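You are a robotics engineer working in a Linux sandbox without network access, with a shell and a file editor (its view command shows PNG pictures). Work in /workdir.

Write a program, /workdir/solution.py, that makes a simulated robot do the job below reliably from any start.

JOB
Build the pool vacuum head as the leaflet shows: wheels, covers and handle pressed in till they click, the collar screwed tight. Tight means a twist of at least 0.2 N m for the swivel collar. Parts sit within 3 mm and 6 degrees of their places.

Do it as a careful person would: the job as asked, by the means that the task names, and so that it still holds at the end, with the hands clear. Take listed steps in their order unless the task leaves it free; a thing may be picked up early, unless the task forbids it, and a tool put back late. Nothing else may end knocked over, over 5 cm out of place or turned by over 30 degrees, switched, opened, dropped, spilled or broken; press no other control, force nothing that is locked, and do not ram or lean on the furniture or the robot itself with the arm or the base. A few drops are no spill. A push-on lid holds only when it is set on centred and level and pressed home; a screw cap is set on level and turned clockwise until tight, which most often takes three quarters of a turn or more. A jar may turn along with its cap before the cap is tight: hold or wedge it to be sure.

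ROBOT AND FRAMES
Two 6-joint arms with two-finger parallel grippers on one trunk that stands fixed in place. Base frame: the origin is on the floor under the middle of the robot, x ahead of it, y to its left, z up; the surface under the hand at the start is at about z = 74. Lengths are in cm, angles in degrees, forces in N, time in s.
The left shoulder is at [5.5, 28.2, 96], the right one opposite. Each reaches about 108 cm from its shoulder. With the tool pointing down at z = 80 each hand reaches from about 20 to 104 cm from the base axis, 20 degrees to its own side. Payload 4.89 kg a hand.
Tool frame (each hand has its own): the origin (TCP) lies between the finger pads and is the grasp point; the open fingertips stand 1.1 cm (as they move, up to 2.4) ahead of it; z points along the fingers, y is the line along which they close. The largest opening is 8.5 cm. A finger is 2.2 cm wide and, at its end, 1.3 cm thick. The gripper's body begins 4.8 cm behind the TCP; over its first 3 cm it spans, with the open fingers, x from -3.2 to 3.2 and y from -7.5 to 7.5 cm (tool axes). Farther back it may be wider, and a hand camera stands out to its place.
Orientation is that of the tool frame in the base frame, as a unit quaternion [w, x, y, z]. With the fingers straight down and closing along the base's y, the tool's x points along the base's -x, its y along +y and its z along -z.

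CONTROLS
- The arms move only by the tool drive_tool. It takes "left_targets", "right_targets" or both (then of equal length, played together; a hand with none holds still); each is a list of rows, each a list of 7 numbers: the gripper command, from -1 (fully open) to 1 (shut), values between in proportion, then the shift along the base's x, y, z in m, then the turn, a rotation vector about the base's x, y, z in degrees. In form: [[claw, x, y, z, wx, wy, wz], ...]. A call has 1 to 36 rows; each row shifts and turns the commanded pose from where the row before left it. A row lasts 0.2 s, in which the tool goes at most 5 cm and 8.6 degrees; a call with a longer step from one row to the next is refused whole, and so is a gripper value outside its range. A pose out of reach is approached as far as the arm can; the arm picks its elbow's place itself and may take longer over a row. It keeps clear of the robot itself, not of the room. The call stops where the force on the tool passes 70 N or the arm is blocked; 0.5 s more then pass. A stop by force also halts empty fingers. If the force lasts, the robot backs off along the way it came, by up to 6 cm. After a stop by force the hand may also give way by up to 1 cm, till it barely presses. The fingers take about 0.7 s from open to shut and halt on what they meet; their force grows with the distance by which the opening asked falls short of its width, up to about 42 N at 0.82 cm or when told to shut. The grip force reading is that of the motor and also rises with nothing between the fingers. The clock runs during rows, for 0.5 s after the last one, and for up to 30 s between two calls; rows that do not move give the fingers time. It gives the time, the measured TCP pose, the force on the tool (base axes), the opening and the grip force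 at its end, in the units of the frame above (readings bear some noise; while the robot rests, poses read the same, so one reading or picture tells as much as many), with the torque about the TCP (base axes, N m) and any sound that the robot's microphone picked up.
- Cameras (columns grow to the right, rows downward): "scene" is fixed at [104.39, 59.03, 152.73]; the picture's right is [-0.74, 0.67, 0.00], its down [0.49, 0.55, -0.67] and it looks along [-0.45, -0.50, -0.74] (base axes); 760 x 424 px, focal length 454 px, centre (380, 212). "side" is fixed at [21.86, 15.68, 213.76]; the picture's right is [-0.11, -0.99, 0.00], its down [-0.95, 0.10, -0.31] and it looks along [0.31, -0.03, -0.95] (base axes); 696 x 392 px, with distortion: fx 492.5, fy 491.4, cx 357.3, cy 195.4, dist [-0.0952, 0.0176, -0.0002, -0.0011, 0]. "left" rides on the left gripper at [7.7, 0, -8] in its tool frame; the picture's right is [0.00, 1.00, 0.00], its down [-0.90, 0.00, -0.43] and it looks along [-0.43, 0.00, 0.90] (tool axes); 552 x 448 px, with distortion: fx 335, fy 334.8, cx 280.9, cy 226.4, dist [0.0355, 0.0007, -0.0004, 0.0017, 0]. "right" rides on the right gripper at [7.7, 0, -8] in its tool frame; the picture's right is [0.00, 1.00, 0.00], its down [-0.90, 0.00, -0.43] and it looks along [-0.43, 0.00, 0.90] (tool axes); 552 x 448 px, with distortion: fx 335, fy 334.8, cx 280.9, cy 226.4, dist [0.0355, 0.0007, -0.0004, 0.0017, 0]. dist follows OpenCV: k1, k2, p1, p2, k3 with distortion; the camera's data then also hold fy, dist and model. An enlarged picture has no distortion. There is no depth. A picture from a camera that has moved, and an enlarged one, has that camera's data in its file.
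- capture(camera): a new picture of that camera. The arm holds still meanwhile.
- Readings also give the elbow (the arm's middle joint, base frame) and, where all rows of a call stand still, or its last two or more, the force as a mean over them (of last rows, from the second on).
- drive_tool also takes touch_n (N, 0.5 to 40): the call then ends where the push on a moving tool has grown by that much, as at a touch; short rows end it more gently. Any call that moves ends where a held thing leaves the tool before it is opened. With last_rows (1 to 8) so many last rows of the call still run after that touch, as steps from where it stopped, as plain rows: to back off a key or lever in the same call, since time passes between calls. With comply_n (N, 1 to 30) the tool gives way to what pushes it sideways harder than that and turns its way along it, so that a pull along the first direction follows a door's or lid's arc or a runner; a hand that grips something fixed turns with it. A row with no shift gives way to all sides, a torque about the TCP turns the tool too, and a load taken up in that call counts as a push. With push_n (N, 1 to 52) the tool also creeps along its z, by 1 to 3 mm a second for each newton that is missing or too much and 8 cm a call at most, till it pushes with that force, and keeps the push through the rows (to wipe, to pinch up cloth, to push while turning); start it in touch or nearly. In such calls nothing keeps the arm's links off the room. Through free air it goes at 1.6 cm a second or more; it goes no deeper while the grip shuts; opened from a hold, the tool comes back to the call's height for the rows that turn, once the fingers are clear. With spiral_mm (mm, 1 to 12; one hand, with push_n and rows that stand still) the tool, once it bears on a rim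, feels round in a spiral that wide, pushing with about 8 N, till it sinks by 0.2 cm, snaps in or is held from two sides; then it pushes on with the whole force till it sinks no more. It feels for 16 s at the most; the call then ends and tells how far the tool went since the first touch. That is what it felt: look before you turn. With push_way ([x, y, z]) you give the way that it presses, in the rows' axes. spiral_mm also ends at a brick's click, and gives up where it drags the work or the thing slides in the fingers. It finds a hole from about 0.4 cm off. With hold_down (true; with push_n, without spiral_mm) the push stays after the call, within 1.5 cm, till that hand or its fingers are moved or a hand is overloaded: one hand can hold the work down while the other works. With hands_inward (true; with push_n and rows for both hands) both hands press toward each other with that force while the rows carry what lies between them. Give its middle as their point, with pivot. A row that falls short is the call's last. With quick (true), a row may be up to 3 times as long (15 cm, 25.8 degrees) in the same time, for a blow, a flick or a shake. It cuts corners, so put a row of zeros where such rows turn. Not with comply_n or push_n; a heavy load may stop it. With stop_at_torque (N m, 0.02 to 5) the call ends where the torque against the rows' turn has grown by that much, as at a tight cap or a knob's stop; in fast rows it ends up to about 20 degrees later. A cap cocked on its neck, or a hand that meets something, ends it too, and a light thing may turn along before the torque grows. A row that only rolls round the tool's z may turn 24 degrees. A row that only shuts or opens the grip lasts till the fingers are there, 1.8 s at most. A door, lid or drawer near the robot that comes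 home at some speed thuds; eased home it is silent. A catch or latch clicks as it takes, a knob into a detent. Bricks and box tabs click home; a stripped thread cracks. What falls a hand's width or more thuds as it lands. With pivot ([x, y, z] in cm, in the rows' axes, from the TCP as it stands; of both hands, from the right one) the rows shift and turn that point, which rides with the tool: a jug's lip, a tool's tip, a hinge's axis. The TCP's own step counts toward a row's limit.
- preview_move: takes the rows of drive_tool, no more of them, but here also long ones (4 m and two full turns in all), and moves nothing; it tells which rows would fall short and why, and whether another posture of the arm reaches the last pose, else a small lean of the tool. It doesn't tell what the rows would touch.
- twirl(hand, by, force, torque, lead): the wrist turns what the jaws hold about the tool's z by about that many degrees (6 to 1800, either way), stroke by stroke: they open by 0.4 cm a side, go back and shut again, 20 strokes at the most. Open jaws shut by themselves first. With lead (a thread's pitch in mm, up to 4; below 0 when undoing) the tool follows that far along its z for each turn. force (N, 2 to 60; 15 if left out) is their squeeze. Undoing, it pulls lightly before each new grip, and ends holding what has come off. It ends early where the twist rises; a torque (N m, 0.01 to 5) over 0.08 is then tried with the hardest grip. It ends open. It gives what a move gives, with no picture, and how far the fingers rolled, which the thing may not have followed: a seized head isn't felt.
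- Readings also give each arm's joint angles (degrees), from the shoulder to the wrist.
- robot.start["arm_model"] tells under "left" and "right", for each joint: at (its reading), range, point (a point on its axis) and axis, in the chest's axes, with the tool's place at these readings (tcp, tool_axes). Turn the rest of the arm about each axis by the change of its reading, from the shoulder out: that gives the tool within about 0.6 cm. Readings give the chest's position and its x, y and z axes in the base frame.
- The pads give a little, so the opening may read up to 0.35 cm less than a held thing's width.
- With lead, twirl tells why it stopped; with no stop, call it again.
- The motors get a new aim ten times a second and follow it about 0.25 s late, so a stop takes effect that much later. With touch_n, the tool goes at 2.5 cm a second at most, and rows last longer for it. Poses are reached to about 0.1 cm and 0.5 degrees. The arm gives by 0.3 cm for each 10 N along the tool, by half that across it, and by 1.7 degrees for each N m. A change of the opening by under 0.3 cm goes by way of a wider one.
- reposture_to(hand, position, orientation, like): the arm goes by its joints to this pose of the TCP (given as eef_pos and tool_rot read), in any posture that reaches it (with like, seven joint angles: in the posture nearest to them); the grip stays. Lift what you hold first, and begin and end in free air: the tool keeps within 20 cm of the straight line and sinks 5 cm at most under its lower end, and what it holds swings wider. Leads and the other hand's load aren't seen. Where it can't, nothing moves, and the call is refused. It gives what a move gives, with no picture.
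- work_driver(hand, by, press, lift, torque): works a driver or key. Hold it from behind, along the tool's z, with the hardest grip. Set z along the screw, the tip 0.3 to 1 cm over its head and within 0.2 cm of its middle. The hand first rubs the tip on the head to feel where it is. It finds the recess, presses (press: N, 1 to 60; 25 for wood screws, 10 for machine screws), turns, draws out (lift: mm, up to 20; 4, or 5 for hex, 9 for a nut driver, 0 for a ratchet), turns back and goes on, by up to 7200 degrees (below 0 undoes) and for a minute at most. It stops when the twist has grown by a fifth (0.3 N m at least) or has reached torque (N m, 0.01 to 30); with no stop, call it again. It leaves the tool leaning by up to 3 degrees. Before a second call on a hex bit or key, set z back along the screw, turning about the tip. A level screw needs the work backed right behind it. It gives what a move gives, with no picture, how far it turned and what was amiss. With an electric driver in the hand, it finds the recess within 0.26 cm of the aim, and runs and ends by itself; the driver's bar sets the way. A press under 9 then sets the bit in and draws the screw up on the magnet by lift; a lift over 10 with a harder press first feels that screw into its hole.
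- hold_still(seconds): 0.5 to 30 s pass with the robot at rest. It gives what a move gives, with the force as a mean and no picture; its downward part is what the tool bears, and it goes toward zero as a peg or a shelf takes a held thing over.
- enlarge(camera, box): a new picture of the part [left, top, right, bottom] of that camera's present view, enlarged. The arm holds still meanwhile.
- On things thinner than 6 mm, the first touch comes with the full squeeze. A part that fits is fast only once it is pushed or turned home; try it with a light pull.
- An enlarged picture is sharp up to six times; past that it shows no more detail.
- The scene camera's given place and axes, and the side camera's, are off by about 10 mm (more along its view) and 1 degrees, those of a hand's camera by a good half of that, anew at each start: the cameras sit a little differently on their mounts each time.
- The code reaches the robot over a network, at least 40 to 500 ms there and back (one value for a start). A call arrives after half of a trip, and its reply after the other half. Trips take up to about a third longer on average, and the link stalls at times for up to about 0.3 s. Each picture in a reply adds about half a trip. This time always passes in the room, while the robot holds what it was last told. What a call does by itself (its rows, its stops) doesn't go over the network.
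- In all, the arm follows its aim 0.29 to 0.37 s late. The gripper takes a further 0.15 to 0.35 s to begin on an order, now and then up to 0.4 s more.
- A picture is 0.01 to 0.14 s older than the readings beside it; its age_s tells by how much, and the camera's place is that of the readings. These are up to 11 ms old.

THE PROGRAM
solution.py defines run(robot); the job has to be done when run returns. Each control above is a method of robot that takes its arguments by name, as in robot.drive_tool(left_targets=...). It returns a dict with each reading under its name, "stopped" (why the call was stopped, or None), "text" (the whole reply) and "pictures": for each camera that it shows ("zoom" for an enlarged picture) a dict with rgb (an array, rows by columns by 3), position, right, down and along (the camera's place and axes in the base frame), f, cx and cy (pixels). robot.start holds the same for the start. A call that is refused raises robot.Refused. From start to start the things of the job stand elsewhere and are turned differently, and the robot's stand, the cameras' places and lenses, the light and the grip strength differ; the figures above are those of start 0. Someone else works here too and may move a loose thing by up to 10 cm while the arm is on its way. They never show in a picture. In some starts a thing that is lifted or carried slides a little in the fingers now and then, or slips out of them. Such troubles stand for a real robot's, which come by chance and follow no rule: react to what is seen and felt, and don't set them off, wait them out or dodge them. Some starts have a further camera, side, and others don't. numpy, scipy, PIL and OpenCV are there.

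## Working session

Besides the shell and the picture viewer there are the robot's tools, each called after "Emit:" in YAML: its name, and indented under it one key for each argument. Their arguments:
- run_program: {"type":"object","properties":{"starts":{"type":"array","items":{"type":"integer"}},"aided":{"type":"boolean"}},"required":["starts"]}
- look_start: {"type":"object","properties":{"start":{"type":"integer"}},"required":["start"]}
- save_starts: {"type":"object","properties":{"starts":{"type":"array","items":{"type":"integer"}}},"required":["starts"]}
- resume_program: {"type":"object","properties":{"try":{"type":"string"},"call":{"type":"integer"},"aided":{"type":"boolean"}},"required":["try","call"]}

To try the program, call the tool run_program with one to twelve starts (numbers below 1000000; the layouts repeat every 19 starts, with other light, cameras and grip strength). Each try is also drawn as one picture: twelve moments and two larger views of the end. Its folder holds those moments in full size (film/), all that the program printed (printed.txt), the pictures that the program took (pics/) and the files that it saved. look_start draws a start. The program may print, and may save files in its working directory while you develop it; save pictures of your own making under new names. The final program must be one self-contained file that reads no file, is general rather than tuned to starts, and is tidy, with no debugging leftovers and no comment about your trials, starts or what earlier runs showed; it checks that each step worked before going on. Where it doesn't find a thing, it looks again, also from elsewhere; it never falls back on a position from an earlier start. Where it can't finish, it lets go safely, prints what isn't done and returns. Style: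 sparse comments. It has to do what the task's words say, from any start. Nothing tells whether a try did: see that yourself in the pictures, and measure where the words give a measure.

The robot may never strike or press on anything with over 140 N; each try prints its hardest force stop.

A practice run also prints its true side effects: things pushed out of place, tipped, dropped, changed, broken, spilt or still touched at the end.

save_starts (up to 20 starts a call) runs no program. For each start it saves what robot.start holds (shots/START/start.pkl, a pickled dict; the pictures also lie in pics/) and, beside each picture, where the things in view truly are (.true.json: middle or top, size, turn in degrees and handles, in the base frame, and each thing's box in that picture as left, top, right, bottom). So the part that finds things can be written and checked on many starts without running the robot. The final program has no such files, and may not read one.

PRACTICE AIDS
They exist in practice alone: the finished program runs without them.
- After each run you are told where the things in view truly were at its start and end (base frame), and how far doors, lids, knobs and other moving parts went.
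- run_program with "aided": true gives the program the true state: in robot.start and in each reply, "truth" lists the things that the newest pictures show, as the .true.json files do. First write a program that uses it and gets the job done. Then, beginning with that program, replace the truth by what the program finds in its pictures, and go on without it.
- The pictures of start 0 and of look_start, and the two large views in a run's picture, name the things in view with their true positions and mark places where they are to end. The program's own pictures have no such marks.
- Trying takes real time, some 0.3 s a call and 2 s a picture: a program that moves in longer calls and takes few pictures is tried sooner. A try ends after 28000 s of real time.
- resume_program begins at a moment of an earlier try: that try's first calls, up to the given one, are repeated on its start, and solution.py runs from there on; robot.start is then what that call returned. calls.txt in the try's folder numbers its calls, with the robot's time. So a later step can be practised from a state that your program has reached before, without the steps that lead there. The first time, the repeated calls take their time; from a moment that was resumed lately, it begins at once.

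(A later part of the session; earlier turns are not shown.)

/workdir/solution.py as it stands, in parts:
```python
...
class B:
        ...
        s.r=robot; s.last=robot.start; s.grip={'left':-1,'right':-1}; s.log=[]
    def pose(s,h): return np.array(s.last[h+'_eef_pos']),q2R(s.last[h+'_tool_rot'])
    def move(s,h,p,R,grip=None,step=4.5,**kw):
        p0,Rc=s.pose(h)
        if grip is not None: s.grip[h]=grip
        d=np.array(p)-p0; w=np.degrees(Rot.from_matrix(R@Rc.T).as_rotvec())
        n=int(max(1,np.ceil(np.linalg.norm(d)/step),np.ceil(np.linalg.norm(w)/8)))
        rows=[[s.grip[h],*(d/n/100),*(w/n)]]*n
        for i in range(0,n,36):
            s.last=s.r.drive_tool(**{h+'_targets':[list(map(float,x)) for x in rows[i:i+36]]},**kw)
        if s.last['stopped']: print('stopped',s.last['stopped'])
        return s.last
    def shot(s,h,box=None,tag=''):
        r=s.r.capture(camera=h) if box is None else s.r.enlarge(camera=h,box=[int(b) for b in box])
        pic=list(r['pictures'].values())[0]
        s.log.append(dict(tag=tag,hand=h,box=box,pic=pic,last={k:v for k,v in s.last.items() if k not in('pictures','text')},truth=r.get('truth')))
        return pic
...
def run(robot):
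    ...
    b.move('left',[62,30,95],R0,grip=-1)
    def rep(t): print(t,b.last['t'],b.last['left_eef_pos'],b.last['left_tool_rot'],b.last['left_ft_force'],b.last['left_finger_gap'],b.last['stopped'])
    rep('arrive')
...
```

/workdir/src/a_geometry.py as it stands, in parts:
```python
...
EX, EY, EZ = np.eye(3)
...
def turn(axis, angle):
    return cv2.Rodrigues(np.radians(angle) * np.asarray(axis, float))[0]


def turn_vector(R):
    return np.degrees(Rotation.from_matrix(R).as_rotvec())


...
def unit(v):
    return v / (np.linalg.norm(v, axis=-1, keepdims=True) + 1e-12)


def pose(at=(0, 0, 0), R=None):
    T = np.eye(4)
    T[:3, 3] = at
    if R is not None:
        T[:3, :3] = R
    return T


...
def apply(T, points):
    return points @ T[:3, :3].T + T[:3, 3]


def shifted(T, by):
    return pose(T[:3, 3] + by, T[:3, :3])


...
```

View /workdir/tmp/a.png

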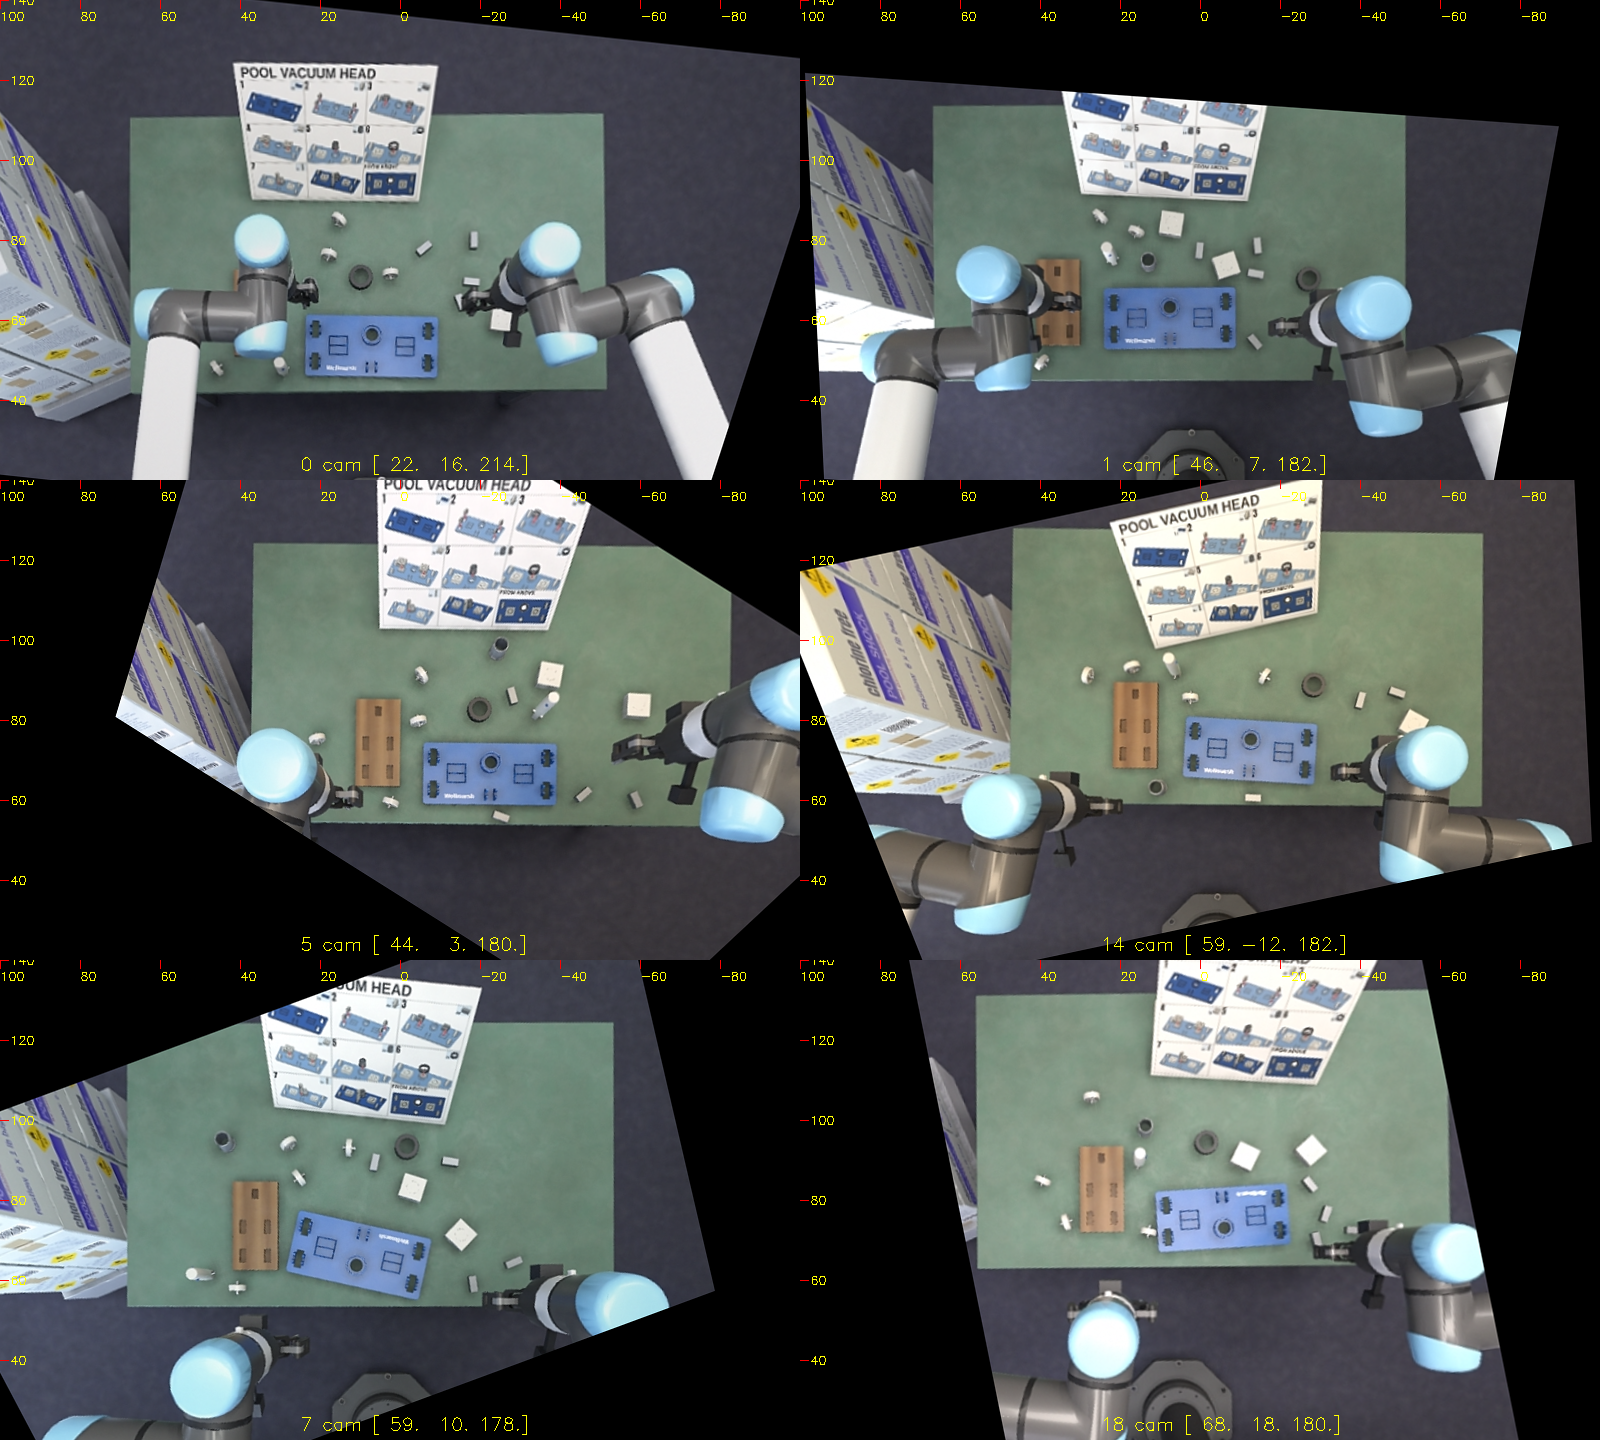

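```bash
cd /workdir; cat > tmp/ex3.py <<'E'
import pickle
DOWN=np.diag([-1.,1,-1])
class H:
    def __init__(s,robot,name):
        s.r=robot; s.n=name; s.last=robot.start; s.cmd=s.meas(); s.g=-1; s.log=LOG
    def meas(s):
        q=s.last[s.n+'_tool_rot']; return pose(s.last[s.n+'_eef_pos'],Rotation.from_quat([*q[1:],q[0]]).as_matrix())
    def rep(s,tag):
        l=s.last; n=s.n; m=s.meas()
        extra={k:v for k,v in l.items() if k not in('pictures','text','truth','t','stopped') and not k.startswith(('left_','right_','chest','left joints','right joints'))}
        print(f"{tag} t{l['t']} z{m[2,3]:.2f} err{np.round(m[:3,3]-s.cmd[:3,3],2)} {np.round(turn_vector(m[:3,:3]@s.cmd[:3,:3].T),1)} F{l[n+'_ft_force']} M{l[n+'_ft_torque']} gap{l[n+'_finger_gap']} {l[n+'_finger_force']}",(l['stopped'] or '')[:90],extra or '')
    def go(s,T,step=4.5,tag=None,**kw):
        d=T[:3,3]-s.cmd[:3,3]; w=turn_vector(T[:3,:3]@s.cmd[:3,:3].T)
        n=int(max(1,np.ceil(np.linalg.norm(d)/step),np.ceil(np.linalg.norm(w)/8)))
        s.last=s.r.drive_tool(**{s.n+'_targets':[[float(x) for x in (s.g,*(d/n/100),*(w/n))]]*n},**kw)
        if s.last['stopped']:
            u=unit(d); s.cmd=shifted(s.cmd,u*((s.meas()[:3,3]-s.cmd[:3,3])@u))
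        else: s.cmd=T
        if tag or s.last['stopped']: s.rep(tag)
    def grip(s,gap,tag=None):
        s.g=1-gap/4.25; s.last=s.r.drive_tool(**{s.n+'_targets':[[s.g,0,0,0,0,0,0]]})
        if tag: s.rep(tag)
    def shot(s,tag,box=None):
        r=s.r.capture(camera=s.n) if box is None else s.r.enlarge(camera=s.n,box=box)
        s.log.append(dict(tag=tag,hand=s.n,pic=list(r['pictures'].values())[0],last={k:v for k,v in s.last.items() if k not in('pictures','text')},truth=r.get('truth')))
        return r
LOG=[]
def tip(gap): return 2.42-0.0315*max(gap-2,0)**2
def tool(x,y,z,yaw): return pose((x,y,z),turn(EZ,yaw)@DOWN)
def run(robot):
    L,R=H(robot,'left'),H(robot,'right')
    P=pose((55.058,7.143,75.41),turn(EZ,-91.37))
    box=[131,210,421,446]
    def pick(h,x,y,tipz,yaw,w,tag):
        T=tool(x,y,tipz+tip(w),yaw)
        h.go(shifted(h.cmd,[0,0,max(0,92-h.cmd[2,3])]))
        h.g=1-min(w+1.6,8.5)/4.25
        h.go(tool(x,y,92,yaw)); h.go(shifted(T,[0,0,3])); h.go(T,1,tag+' at')
        h.grip(0,'shut'); h.go(tool(x,y,92,yaw),tag='lifted'); h.shot(tag+' held',box)
    def place(h,x,y,tipz,yaw,w,tag,above=2.5,press=0):
        p=apply(P,np.array([x,y,0])); T=tool(p[0],p[1],tipz+tip(w),yaw-1.37)
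        h.go(tool(p[0],p[1],92,yaw-1.37)); h.go(shifted(T,[0,0,above+1])); h.go(shifted(T,[0,0,above]),tag=tag+' hover, goal z %.2f'%T[2,3]); h.shot(tag+' hover',box)
        h.go(shifted(T,[0,0,-.4]),.15,'touch',touch_n=4)
        for k in range(press):
            h.go(shifted(h.cmd,[0,0,-.15]),.15,'press')
            if 'click' in h.last['text'] or h.last[h.n+'_ft_force'][2]>40: break
        h.shot(tag+' placed',box)
        return T
    def leave(h,w):
        h.go(shifted(h.cmd,[0,0,h.meas()[2,3]-h.cmd[2,3]]))
        h.grip(w+.8,'open'); h.go(shifted(h.cmd,[0,0,7]),2); h.shot('after',[131,120,421,356])
    R.go(tool(45,-45,105,0))
    for (x,y,yaw),(sx,sy) in zip([(72.99,2.35,2.3),(77.8,17.6,-15),(86.5,15.1,-36),(49.7,45.7,-54)],[(14,4),(14,-4),(-14,4),(-14,-4)]):
        pick(L,x,y,75.65,yaw,4,'wheel'); place(L,sx,sy,75.7,-90 if sx>0 else 90,4,'wheel',press=12); leave(L,4)
    print(L.last['text'])
    L.go(tool(45,40,105,0))
    for (x,y,yaw),(sx,sy) in zip([(79.5,-6.1,38),(71,-17.8,-6),(81.4,-18.5,-91),(65.9,-15.1,-70)],[(-8.3,1.1),(-8.3,-1.1),(8.3,1.1),(8.3,-1.1)]):
        pick(R,x,y,74.8,yaw,4,'weight'); place(R,sx,sy,76.2,0,4,'weight'); leave(R,4)
    for (x,y,yaw),sx in zip([(61.3,-25.3,-8),(69.5,-38.5,-24)],(-8.3,8.3)):
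        pick(R,x,y,74.7,yaw,5.6,'cover'); place(R,sx,0,76.1,90,5.6,'cover',press=12); leave(R,5.6)
    R.go(tool(45,-45,105,0))
    pick(L,69.83,22.36,75.5,0,3.7,'swivel'); place(L,0,2.6,78.05,0,3.7,'swivel'); leave(L,3.7)
    pick(L,72.43,9.7,74.4,90,5.8,'collar'); place(L,0,2.6,76.2,90,5.8,'collar',above=6)
    pickle.dump(LOG,open('log.pkl','wb'))
E
cat src/a_geometry.py tmp/ex3.py > solution.py
```

```text
(no output)
```

Emit:
run_program:
  starts: [0]
  aided: true

```text
start 0: the program crashed; ended at 365 s after 272 calls; force stops 0; side effects: vac collar is still touched; picture: runs/006_start0/film.png
truly, at the start (base frame, cm): vacuum plate middle [55.0, 7.2, 75.8], turned -91.0 degrees; steel weight middle [79.5, -6.1, 74.9], turned 128.0 degrees; steel weight middle [71.0, -17.8, 74.9], turned -96.0 degrees; steel weight middle [81.4, -18.5, 74.9], turned 179.0 degrees; steel weight middle [65.9, -15.1, 74.9], turned 20.0 degrees; hose swivel middle [69.8, 22.4, 76.0], turned -139.0 degrees; vacuum wheel middle [77.8, 17.6, 76.0], turned 165.0 degrees; vacuum wheel middle [49.7, 45.7, 76.0], turned 126.0 degrees; vacuum wheel middle [73.0, 2.4, 76.0], turned -178.0 degrees; vacuum wheel middle [86.5, 15.1, 76.0], turned -36.0 degrees; weight cover middle [61.3, -25.3, 75.1], turned 172.0 degrees; weight cover middle [69.5, -38.5, 75.1], turned -24.0 degrees; swivel collar middle [72.4, 9.7, 74.9], turned -71.0 degrees; pole handle middle [48.9, 29.2, 79.9], turned 121.0 degrees; parts holder middle [63.8, 36.0, 74.6], turned -90.0 degrees
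truly, at the end (base frame, cm): vacuum plate middle [55.4, 7.5, 75.8], turned -90.0 degrees; steel weight middle [56.5, 15.9, 76.3], turned 90.0 degrees; steel weight middle [54.2, 15.7, 76.3], turned -89.0 degrees; steel weight middle [56.4, -0.7, 76.7], turned -90.0 degrees; steel weight middle [54.2, -0.7, 76.3], turned 90.0 degrees; hose swivel middle [57.9, 7.4, 78.8], turned -143.0 degrees; vacuum wheel middle [51.3, -6.4, 76.1], turned 90.0 degrees; vacuum wheel middle [51.4, 21.5, 76.1], turned -90.0 degrees; vacuum wheel middle [59.3, -6.5, 76.1], turned 90.0 degrees; vacuum wheel middle [59.4, 21.5, 76.1], turned 90.0 degrees; weight cover middle [55.4, 15.8, 76.6], turned -90.0 degrees; weight cover middle [63.1, -41.8, 75.1], turned -23.0 degrees; swivel collar middle [57.8, 7.1, 82.6], turned -72.0 degrees; pole handle middle [48.9, 29.2, 79.9], turned 121.0 degrees; parts holder middle [63.8, 36.0, 74.6], turned -90.0 degrees; leaflet middle [101.6, 15.8, 87.3], turned -91.0 degrees
wivel at t335.1 z77.46 err[ 0.   -0.26 -0.37] [0. 0. 0.] F[0.2, 0.1, 0.0] M[-0.01, 0.04, -0.01] gap5.33 0.1  
shut t337.2 z77.47 err[-0.01 -0.26 -0.36] [0. 0. 0.] F[-0.4, 0.1, -0.2] M[-0.04, 0.0, -0.01] gap3.68 41.4  
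lifted t338.8 z91.67 err[ 0.02 -0.13 -0.33] [0. 0. 0.] F[0.2, 0.1, -0.2] M[0.01, -0.01, 0.03] gap3.68 40.8  
swivel hover, goal z 80.38 t342.7 z82.59 err[ 0.02 -0.12 -0.29] [0.  0.1 0.1] F[-0.3, 0.1, 0.5] M[0.0, 0.0, -0.01] gap3.68 42.3  
touch t347.1 z80.52 err[ 0.02 -0.14 -0.  ] [0.  0.1 0.1] F[-0.1, 0.5, -0.1] M[0.01, -0.01, 0.01] gap3.68 41.0 stopped in row 18 (left hand): the force on the tool changed by as much as was asked; the  {'stopped in row 18 (left hand)': "the force on the tool changed by as much as was asked; the commanded pose now lies on the row's line, as far along as the tool got"}
open t349.4 z80.52 err[ 0.02 -0.14  0.  ] [0.  0.1 0.1] F[0.0, 1.3, 0.2] M[-0.05, 0.0, 0.0] gap4.48 0.0  
collar at t357.8 z76.40 err[-0.03 -0.11  0.03] [-0.  -0.2 -0.2] F[0.3, 0.2, -0.3] M[0.04, -0.02, 0.0] gap7.48 0.1  
shut t360.0 z76.29 err[-0.02 -0.11 -0.08] [-0.  -0.2 -0.2] F[0.7, -0.8, 0.6] M[-0.03, -0.01, 0.03] gap5.89 41.1  
lifted t361.5 z91.76 err[ 0.01 -0.31 -0.24] [0. 0. 0.] F[-0.1, 0.2, 0.2] M[0.02, -0.02, 0.0] gap5.89 41.5  
collar hover, goal z 78.17 t365.2 z83.98 err[ 0.12 -0.15 -0.19] [-0.2  0.  -0. ] F[-0.2, 0.7, -0.4] M[0.0, -0.03, 0.02] gap5.89 40.8  
Traceback (most recent call last):
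  File "solution.py", line 244, in run
    pick(L,72.43,9.7,74.4,90,5.8,'collar'); place(L,0,2.6,76.2,90,5.8,'collar',above=6)
                                            ~~~~~^^^^^^^^^^^^^^^^^^^^^^^^^^^^^^^^^^^^^^
  File "solution.py", line 224, in place
    h.go(shifted(T,[0,0,-.4]),.15,'touch',touch_n=4)
    ~~~~^^^^^^^^^^^^^^^^^^^^^^^^^^^^^^^^^^^^^^^^^^^^
  File "solution.py", line 196, in go
    s.last=s.r.drive_tool(**{s.n+'_targets':[[float(x) for x in (s.g,*(d/n/100),*(w/n))]]*n},**kw)
           ~~~~~~~~~~~~~~^^^^^^^^^^^^^^^^^^^^^^^^^^^^^^^^^^^^^^^^^^^^^^^^^^^^^^^^^^^^^^^^^^^^^^^^^
Refused: the rows must be a list of 1 to 36 entries
```

```bash
cd /workdir; cut -c1-175 runs/006_start0/printed.txt | sed 's/stopped in row.*/STOP/' | head -120 | grep -v "^left_\|^right_\|^chest"
```

```text
wheel at t8.2 z77.95 err[-0.22 -0.22  0.01] [-0.1 -0.1 -0.1] F[-0.5, -0.9, 0.7] M[0.01, 0.0, -0.02] gap5.64 0.1  
shut t9.8 z77.94 err[-0.22 -0.22 -0.  ] [-0.1 -0.1 -0.1] F[-1.1, 0.4, -0.2] M[-0.02, 0.0, -0.02] gap3.91 41.7  
lifted t11.3 z92.23 err[-0.01  0.13  0.23] [-0.1 -0.1 -0.1] F[-0.1, 0.3, -0.1] M[-0.03, 0.01, 0.03] gap3.91 41.7  
wheel hover, goal z 77.99 t16.8 z80.48 err[-0.09  0.22 -0.01] [-0.  -0.2 -0.1] F[-0.2, -0.6, 0.1] M[0.01, 0.02, -0.04] gap3.91 41.7  
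touch t21.3 z78.05 err[-0.03  0.1  -0.  ] [-0.  -0.2 -0.1] F[-0.6, 1.1, 0.9] M[0.03, -0.02, -0.01] gap3.91 41.8 STOP
press t22.5 z78.07 err[-0.05  0.02  0.17] [-0.  -0.2 -0.1] F[0.8, 0.7, 4.4] M[0.07, -0.02, -0.03] gap3.91 41.7  
press t23.6 z78.07 err[-0.05  0.02  0.32] [-0.  -0.2 -0.1] F[-0.9, 2.0, 5.5] M[0.06, 0.04, -0.02] gap3.91 42.0  
press t24.7 z78.07 err[-0.05  0.02  0.47] [-0.  -0.2 -0.1] F[-1.8, 3.8, 10.6] M[0.05, 0.05, -0.05] gap3.91 41.8  
press t25.8 z78.07 err[-0.05  0.02  0.62] [-0.  -0.2 -0.3] F[-2.6, 3.7, 15.5] M[0.06, 0.07, -0.04] gap3.91 41.6  
press t26.9 z78.07 err[-0.05  0.02  0.77] [-0.1 -0.2 -0.1] F[-2.7, -0.4, 17.7] M[0.09, 0.12, -0.03] gap3.91 41.5  
press t28.1 z78.07 err[-0.04  0.02  0.92] [-0.1 -0.2 -0.1] F[-3.8, -0.5, 21.5] M[0.14, 0.15, 0.06] gap3.91 41.7  
press t29.2 z78.07 err[-0.04  0.02  1.07] [-0.1 -0.2 -0.1] F[-7.5, 4.4, 25.6] M[0.1, 0.13, 0.04] gap3.91 41.6  
press t30.3 z78.07 err[-0.03  0.01  1.22] [-0.1 -0.2  0.1] F[-7.3, 6.3, 30.3] M[0.12, 0.24, 0.17] gap3.91 41.2  
press t31.4 z78.07 err[-0.02  0.01  1.37] [-0.1 -0.2  0.1] F[-7.1, 7.7, 32.2] M[0.12, 0.24, 0.14] gap3.91 41.8  
press t32.6 z78.07 err[-0.01 -0.    1.52] [-0.2 -0.2  0.2] F[-5.6, 5.4, 33.3] M[0.13, 0.31, 0.2] gap3.91 41.6  
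press t33.7 z78.06 err[-0.01 -0.    1.66] [-0.3 -0.3  0.2] F[-6.8, 6.3, 38.9] M[0.08, 0.26, 0.14] gap3.91 42.0  
press t34.8 z78.05 err[-0.01 -0.01  1.8 ] [-0.3 -0.3  0.2] F[-7.8, 6.9, 39.7] M[0.06, 0.24, 0.15] gap3.91 41.7  
open t37.2 z77.96 err[-0.03 -0.06 -0.09] [0.1 0.1 0.2] F[-0.1, -0.2, 0.1] M[-0.06, -0.03, -0.02] gap4.81 0.1  
wheel at t45.3 z77.74 err[ 0.12 -0.01 -0.2 ] [-0.1  0.   0.1] F[0.8, -0.2, -0.4] M[-0.01, -0.06, -0.01] gap5.61 0.0  
shut t47.3 z77.75 err[ 0.12 -0.02 -0.19] [-0.1  0.   0.1] F[-0.7, -0.2, 0.0] M[-0.01, -0.02, 0.0] gap3.95 42.0  
lifted t48.8 z91.94 err[ 0.18  0.06 -0.06] [-0.1  0.1  0.1] F[0.0, 0.3, -0.7] M[-0.04, 0.0, -0.01] gap3.95 41.8  
wheel hover, goal z 77.99 t53.9 z80.51 err[0.09 0.01 0.02] [ 0.1 -0.1  0.1] F[-2.1, 1.1, 7.3] M[0.11, 0.08, -0.02] gap3.95 41.4  
touch t55.3 z80.51 err[ 0.05 -0.02  0.  ] [-0.1 -0.1 -0.1] F[-0.6, 0.2, 1.6] M[0.01, -0.02, -0.01] gap3.95 41.3 STOP
press t56.4 z80.49 err[0.02 0.03 0.13] [-0.1 -0.2 -0.1] F[1.7, -1.1, 3.7] M[0.01, -0.04, 0.0] gap3.95 41.7  
press t57.5 z80.48 err[0.02 0.01 0.27] [ 0.1 -0.2  0.1] F[0.3, 1.1, 7.5] M[0.16, -0.02, 0.01] gap3.95 41.5  
press t58.7 z79.96 err[ 0.05 -0.11 -0.1 ] [-0.  -0.2 -0.1] F[-0.8, 0.3, -0.4] M[-0.01, -0.01, 0.01] gap3.95 41.9  
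press t59.8 z79.85 err[-0.03 -0.04 -0.06] [-0.1 -0.1 -0.1] F[0.2, -0.5, 0.5] M[0.02, 0.01, -0.01] gap3.95 41.3  
press t60.9 z79.72 err[ 0.04 -0.14 -0.04] [-0.1 -0.1 -0.1] F[1.0, 0.5, -0.5] M[0.0, 0.04, -0.02] gap3.95 41.7  
press t62.0 z79.54 err[ 0.03 -0.05 -0.07] [-0.1 -0.1 -0.1] F[-0.4, 0.5, 0.2] M[-0.01, 0.03, 0.05] gap3.95 40.4  
press t63.2 z79.33 err[-0.03 -0.1  -0.13] [-0.1 -0.1 -0.1] F[0.1, 0.3, -0.2] M[0.0, -0.01, 0.01] gap3.95 41.8  
press t64.3 z79.23 err[-0.04 -0.11 -0.08] [-0.1 -0.1 -0.1] F[0.0, 0.0, -0.7] M[-0.04, 0.02, 0.03] gap3.95 41.4  
press t65.4 z79.11 err[-0.01 -0.08 -0.05] [-0.1 -0.1 -0.1] F[0.1, -0.3, 0.2] M[0.01, 0.0, 0.02] gap3.95 41.3  
press t66.5 z78.92 err[-0.1  -0.04 -0.09] [-0.1 -0.1 -0.1] F[0.2, 0.1, -0.3] M[0.01, 0.0, -0.01] gap3.95 41.7  
press t67.7 z78.82 err[-0.06 -0.   -0.04] [-0.1 -0.1 -0.1] F[0.2, -0.9, -1.3] M[-0.03, 0.01, -0.02] gap3.95 41.4  
press t68.8 z78.63 err[-0.05  0.01 -0.08] [-0.1 -0.1 -0.1] F[0.1, -0.8, 0.1] M[-0.01, 0.04, -0.01] gap3.95 41.7  
open t71.2 z78.51 err[-0.05 -0.   -0.12] [-0.1 -0.1 -0.1] F[-0.3, 0.2, 0.9] M[0.02, 0.0, 0.0] gap4.81 0.1  
wheel at t79.3 z77.85 err[ 0.    0.06 -0.09] [ 0.   0.  -0.1] F[0.7, 0.6, 0.3] M[0.03, 0.01, -0.04] gap5.6 0.1  
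shut t81.7 z77.84 err[ 0.    0.07 -0.1 ] [ 0.   0.  -0.1] F[0.1, 0.0, 0.7] M[-0.02, -0.02, -0.06] gap3.93 41.8  
lifted t83.2 z92.09 err[ 0.09 -0.1   0.09] [-0.1  0.  -0.1] F[0.4, 0.6, -0.5] M[-0.01, 0.01, -0.03] gap3.93 41.5  
wheel hover, goal z 77.99 t89.5 z80.56 err[-0.01 -0.06  0.07] [-0.2  0.  -0.1] F[-0.5, -0.8, -0.8] M[-0.01, -0.03, 0.04] gap3.93 41.6  
touch t94.1 z77.95 err[ 0.07 -0.1  -0.  ] [-0.2  0.  -0.1] F[0.0, -1.5, 0.3] M[0.0, -0.01, 0.04] gap3.93 42.0 STOP
press t95.2 z77.94 err[ 0.05 -0.12  0.14] [-0.2  0.  -0.1] F[0.8, 2.2, 2.1] M[0.02, -0.01, 0.03] gap3.93 41.6  
press t96.3 z77.94 err[ 0.05 -0.12  0.29] [-0.2  0.  -0.1] F[-1.2, 0.9, 8.3] M[0.02, 0.01, 0.02] gap3.93 42.5  
press t97.5 z77.94 err[ 0.05 -0.12  0.44] [-0.2  0.  -0.1] F[-1.4, -3.4, 12.7] M[0.01, 0.09, 0.06] gap3.93 42.0  
press t98.6 z77.94 err[ 0.06 -0.12  0.59] [-0.2  0.  -0.1] F[-2.7, -3.2, 14.7] M[0.05, 0.07, 0.05] gap3.93 41.5  
press t99.7 z77.94 err[ 0.06 -0.11  0.74] [-0.2  0.  -0.1] F[-2.7, -2.2, 17.5] M[0.02, 0.11, 0.03] gap3.93 41.9  
press t100.8 z77.94 err[ 0.06 -0.11  0.89] [-0.2 -0.1 -0.1] F[-2.8, -1.2, 21.1] M[0.03, 0.14, 0.01] gap3.93 42.1  
press t102.0 z77.94 err[ 0.07 -0.11  1.04] [-0.2 -0.1 -0.1] F[-4.1, -0.1, 25.5] M[0.06, 0.2, 0.02] gap3.93 42.4  
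press t103.1 z77.94 err[ 0.07 -0.12  1.19] [-0.2 -0.1 -0.1] F[-6.9, 2.3, 30.0] M[0.01, 0.24, 0.02] gap3.93 41.6  
press t104.2 z77.94 err[ 0.08 -0.12  1.34] [-0.1 -0.1 -0.1] F[-6.5, 2.0, 32.1] M[0.01, 0.18, -0.01] gap3.93 42.0  
press t105.3 z77.94 err[ 0.09 -0.12  1.49] [-0.2 -0.1 -0.3] F[-7.4, -0.7, 37.9] M[0.01, 0.3, -0.05] gap3.93 42.2  
press t106.5 z77.93 err[ 0.1  -0.11  1.63] [-0.2  0.  -0.4] F[-10.5, -0.4, 42.2] M[0.0, 0.38, -0.1] gap3.93 41.9  
open t109.2 z77.95 err[0.08 0.12 0.02] [-0.2  0.1 -0.1] F[0.1, -0.2, 0.3] M[0.0, 0.01, -0.01] gap4.82 0.1  
wheel at t119.0 z77.81 err[-0.12 -0.1  -0.13] [-0.1  0.2  0.3] F[0.0, -0.2, -0.2] M[-0.02, 0.0, 0.02] gap5.6 0.1  
shut t121.0 z77.83 err[-0.12 -0.1  -0.11] [-0.1  0.1  0.3] F[-0.4, 0.0, 0.3] M[0.02, -0.04, 0.0] gap3.92 41.9  
lifted t122.5 z91.88 err[-0.01  0.05 -0.12] [-0.1  0.2  0.3] F[0.4, 0.0, 0.0] M[0.01, -0.01, 0.0] gap3.92 41.1  
wheel hover, goal z 77.99 t129.2 z80.65 err[-0.14  0.08  0.16] [-0.1 -0.1 -0.1] F[0.2, -0.4, 0.5] M[-0.03, 0.01, 0.02] gap3.92 41.4  
touch t133.6 z77.94 err[-0.    0.03 -0.  ] [-0.  -0.2 -0.1] F[0.0, 0.4, 0.9] M[0.01, -0.01, 0.04] gap3.92 41.6 STOP
press t134.8 z77.94 err[ 0.05 -0.02  0.15] [ 0.   0.  -0.3] F[-1.0, 0.9, 3.1] M[0.01, -0.01, 0.0] gap3.92 41.2  
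press t135.9 z77.94 err[ 0.05 -0.02  0.3 ] [-0.1 -0.1 -0.3] F[-0.4, 1.2, 5.3] M[0.04, 0.04, -0.03] gap3.92 41.5  
press t137.0 z77.94 err[ 0.05 -0.02  0.45] [-0.  -0.2 -0.1] F[-0.1, 4.5, 11.6] M[-0.01, 0.1, 0.01] gap3.92 42.0  
press t138.1 z77.94 err[ 0.05 -0.02  0.6 ] [-0.  -0.2 -0.1] F[-1.5, 3.6, 16.4] M[0.01, 0.11, 0.0] gap3.92 41.7  
press t139.2 z77.94 err[ 0.05 -0.02  0.75] [-0.  -0.2 -0.1] F[-1.7, 3.8, 15.2] M[0.03, 0.12, -0.01] gap3.92 41.8  
press t140.4 z77.94 err[ 0.05 -0.02  0.9 ] [-0.  -0.2 -0.3] F[-3.7, 5.2, 24.5] M[0.05, 0.19, -0.02] gap3.92 41.2  
press t141.5 z77.95 err[ 0.04 -0.04  1.06] [-0.  -0.2 -0.3] F[-3.6, 4.8, 26.5] M[0.02, 0.2, -0.01] gap3.92 42.3  
press t142.6 z77.94 err[ 0.04 -0.04  1.2 ] [-0.  -0.2 -0.3] F[-4.0, 3.5, 31.4] M[0.06, 0.19, 0.02] gap3.92 42.2  
press t143.7 z77.94 err[ 0.05 -0.04  1.35] [-0.  -0.2 -0.3] F[-3.0, 2.6, 37.5] M[0.11, 0.28, -0.01] gap3.92 41.3  
press t144.8 z77.94 err[ 0.05 -0.04  1.5 ] [ 0.1 -0.2 -0.3] F[-4.8, 4.2, 39.2] M[0.11, 0.21, -0.01] gap3.92 42.0  
press t146.0 z77.93 err[ 0.04 -0.04  1.64] [-0.  -0.5 -0.3] F[-3.4, 1.3, 40.4] M[0.09, 0.15, 0.01] gap3.92 41.6  
open t149.0 z77.92 err[-0.12  0.01 -0.01] [ 0.3 -0.  -0.1] F[0.8, -0.1, 0.7] M[-0.02, -0.01, -0.01] gap4.81 0.1  
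t: 150.5
left joints allow a turn about the tool's z of: [270.0, -70.0]
weight at t162.2 z77.36 err[-0.2   0.19  0.27] [ 0.1  0.1 -0.2] F[-0.1, -0.6, 0.4] M[-0.01, 0.02, -0.02] gap5.63 0.0  
shut t164.4 z77.38 err[-0.2   0.19  0.29] [ 0.1  0.1 -0.2] F[-0.1, 0.3, 0.0] M[0.01, -0.05, 0.02] gap4.0 42.1  
lifted t165.9 z92.13 err[-0.21  0.08  0.13] [ 0.   0.3 -0.2] F[0.4, -0.4, -0.6] M[0.03, -0.02, -0.01] gap4.0 41.8  
weight hover, goal z 78.49 t170.6 z81.16 err[-0.09  0.08  0.17] [0.1 0.1 0.2] F[-0.3, 0.1, -0.4] M[-0.01, -0.02, -0.01] gap4.0 41.7  
touch t174.9 z78.78 err[-0.13  0.15 -0.  ] [0.2 0.1 0.2] F[-0.3, 1.0, 0.6] M[0.01, 0.0, 0.03] gap4.0 41.3 STOP
open t177.2 z78.78 err[-0.13  0.15  0.  ] [0.2 0.1 0.2] F[0.9, -0.6, -0.5] M[0.0, 0.01, 0.01] gap4.79 0.0  
weight at t185.2 z77.16 err[-0.25  0.33  0.07] [ 0.1 -0.   0.2] F[-0.6, -0.1, 1.0] M[-0.03, 0.0, 0.04] gap5.59 0.1  
shut t186.7 z77.17 err[-0.25  0.32  0.08] [ 0.1 -0.1  0.2] F[-0.4, -0.7, 0.5] M[0.01, 0.03, 0.02] gap4.0 41.9  
lifted t188.2 z92.18 err[-0.24  0.3   0.18] [0.  0.  0.2] F[0.1, 0.7, -0.9] M[0.02, 0.0, -0.01] gap4.0 42.2  
weight hover, goal z 78.49 t194.9 z81.23 err[-0.53  0.27  0.24] [-0.1 -0.2 -0. ] F[-0.5, 0.0, -0.9] M[-0.04, 0.0, -0.01] gap4.0 42.0  
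touch t198.8 z79.06 err[-0.2   0.21 -0.  ] [-0.2 -0.1 -0. ] F[-0.5, -1.1, -1.2] M[-0.02, -0.02, -0.03] gap4.0 41.9 STOP
open t201.2 z79.05 err[-0.15  0.13 -0.01] [-0.1 -0.1 -0. ] F[-0.8, 0.1, -0.2] M[0.01, 0.03, 0.03] gap4.81 0.1  
weight at t209.9 z77.07 err[-0.31  0.45 -0.02] [ 0.1 -0.1 -0.1] F[0.1, -0.3, 0.3] M[0.0, 0.01, 0.02] gap5.58 0.0  
shut t212.1 z77.07 err[-0.32  0.47 -0.02] [ 0.1 -0.1 -0.1] F[-0.4, 0.3, -0.2] M[0.0, 0.02, 0.02] gap4.0 40.7  
lifted t213.6 z91.69 err[-0.25  0.23 -0.31] [ 0.1 -0.1 -0.1] F[0.1, -0.3, -1.2] M[-0.01, -0.04, 0.01] gap4.0 41.9  
weight hover, goal z 78.49 t219.1 z80.82 err[-0.09  0.23 -0.17] [ 0.2 -0.1  0.1] F[0.2, 0.8, -0.5] M[0.0, -0.02, 0.01] gap4.0 41.5  
touch t222.8 z79.06 err[-0.18  0.15 -0.  ] [ 0.2 -0.1  0.1] F[0.3, -0.4, 0.5] M[-0.05, -0.04, 0.01] gap4.0 41.7 STOP
open t225.2 z79.06 err[-0.19  0.15  0.  ] [ 0.2 -0.1  0.1] F[0.0, -0.5, 0.8] M[0.0, -0.03, 0.03] gap4.8 0.1  
weight at t233.1 z77.19 err[-0.22  0.28  0.1 ] [ 0.2  0.  -0. ] F[0.1, -0.4, -0.6] M[-0.03, -0.01, 0.0] gap5.6 0.0  
shut t235.3 z77.15 err[-0.22  0.27  0.06] [ 0.3 -0.  -0. ] F[-1.1, -0.6, 0.4] M[-0.01, 0.0, -0.01] gap4.01 41.6  
lifted t236.8 z92.04 err[-0.46  0.34  0.04] [ 0.2  0.  -0. ] F[0.2, -0.8, -1.3] M[-0.03, 0.03, 0.03] gap4.01 41.8  
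weight hover, goal z 78.49 t241.7 z81.02 err[-0.19  0.12  0.03] [ 0.1 -0.1 -0.1] F[0.0, 0.5, -1.2] M[-0.03, 0.03, 0.02] gap4.01 41.6  
touch t246.2 z78.56 err[-0.3   0.15 -0.  ] [ 0.1 -0.1 -0.1] F[-0.5, -0.4, 0.6] M[0.02, -0.02, 0.0] gap4.01 41.4 STOP
open t248.6 z78.56 err[-0.31  0.15  0.  ] [ 0.1 -0.1 -0.1] F[-0.6, -0.1, -0.3] M[0.0, -0.02, -0.03] gap4.81 0.1  
cover at t256.0 z76.67 err[-0.26  0.11 -0.04] [-0.  -0.1  0.1] F[0.5, -0.2, 0.1] M[0.0, 0.0, -0.02] gap7.19 0.1  
shut t258.2 z76.69 err[-0.27  0.1  -0.02] [-0.1 -0.1  0.1] F[-1.0, -0.1, -0.1] M[-0.03, 0.02, 0.03] gap5.55 41.7  
lifted t259.7 z91.81 err[-0.47  0.4  -0.19] [-0.  -0.1  0.1] F[0.3, 0.0, 0.5] M[-0.03, 0.02, 0.01] gap5.55 42.2  
cover hover, goal z 78.11 t265.4 z80.74 err[-0.09  0.27  0.13] [ 0.   0.  -0.1] F[-0.3, -0.7, -0.5] M[0.01, 0.03, 0.03] gap5.55 41.8  
touch t269.3 z78.58 err[-0.1 -0.  -0. ] [-0.3  0.  -0.1] F[0.5, -1.5, -0.7] M[-0.06, 0.03, -0.02] gap5.55 41.9 STOP
press t270.4 z78.55 err[-0.1   0.01  0.12] [-0.4  0.1  0.1] F[0.7, -1.5, 1.5] M[-0.08, 0.04, 0.07] gap5.55 41.4  
```

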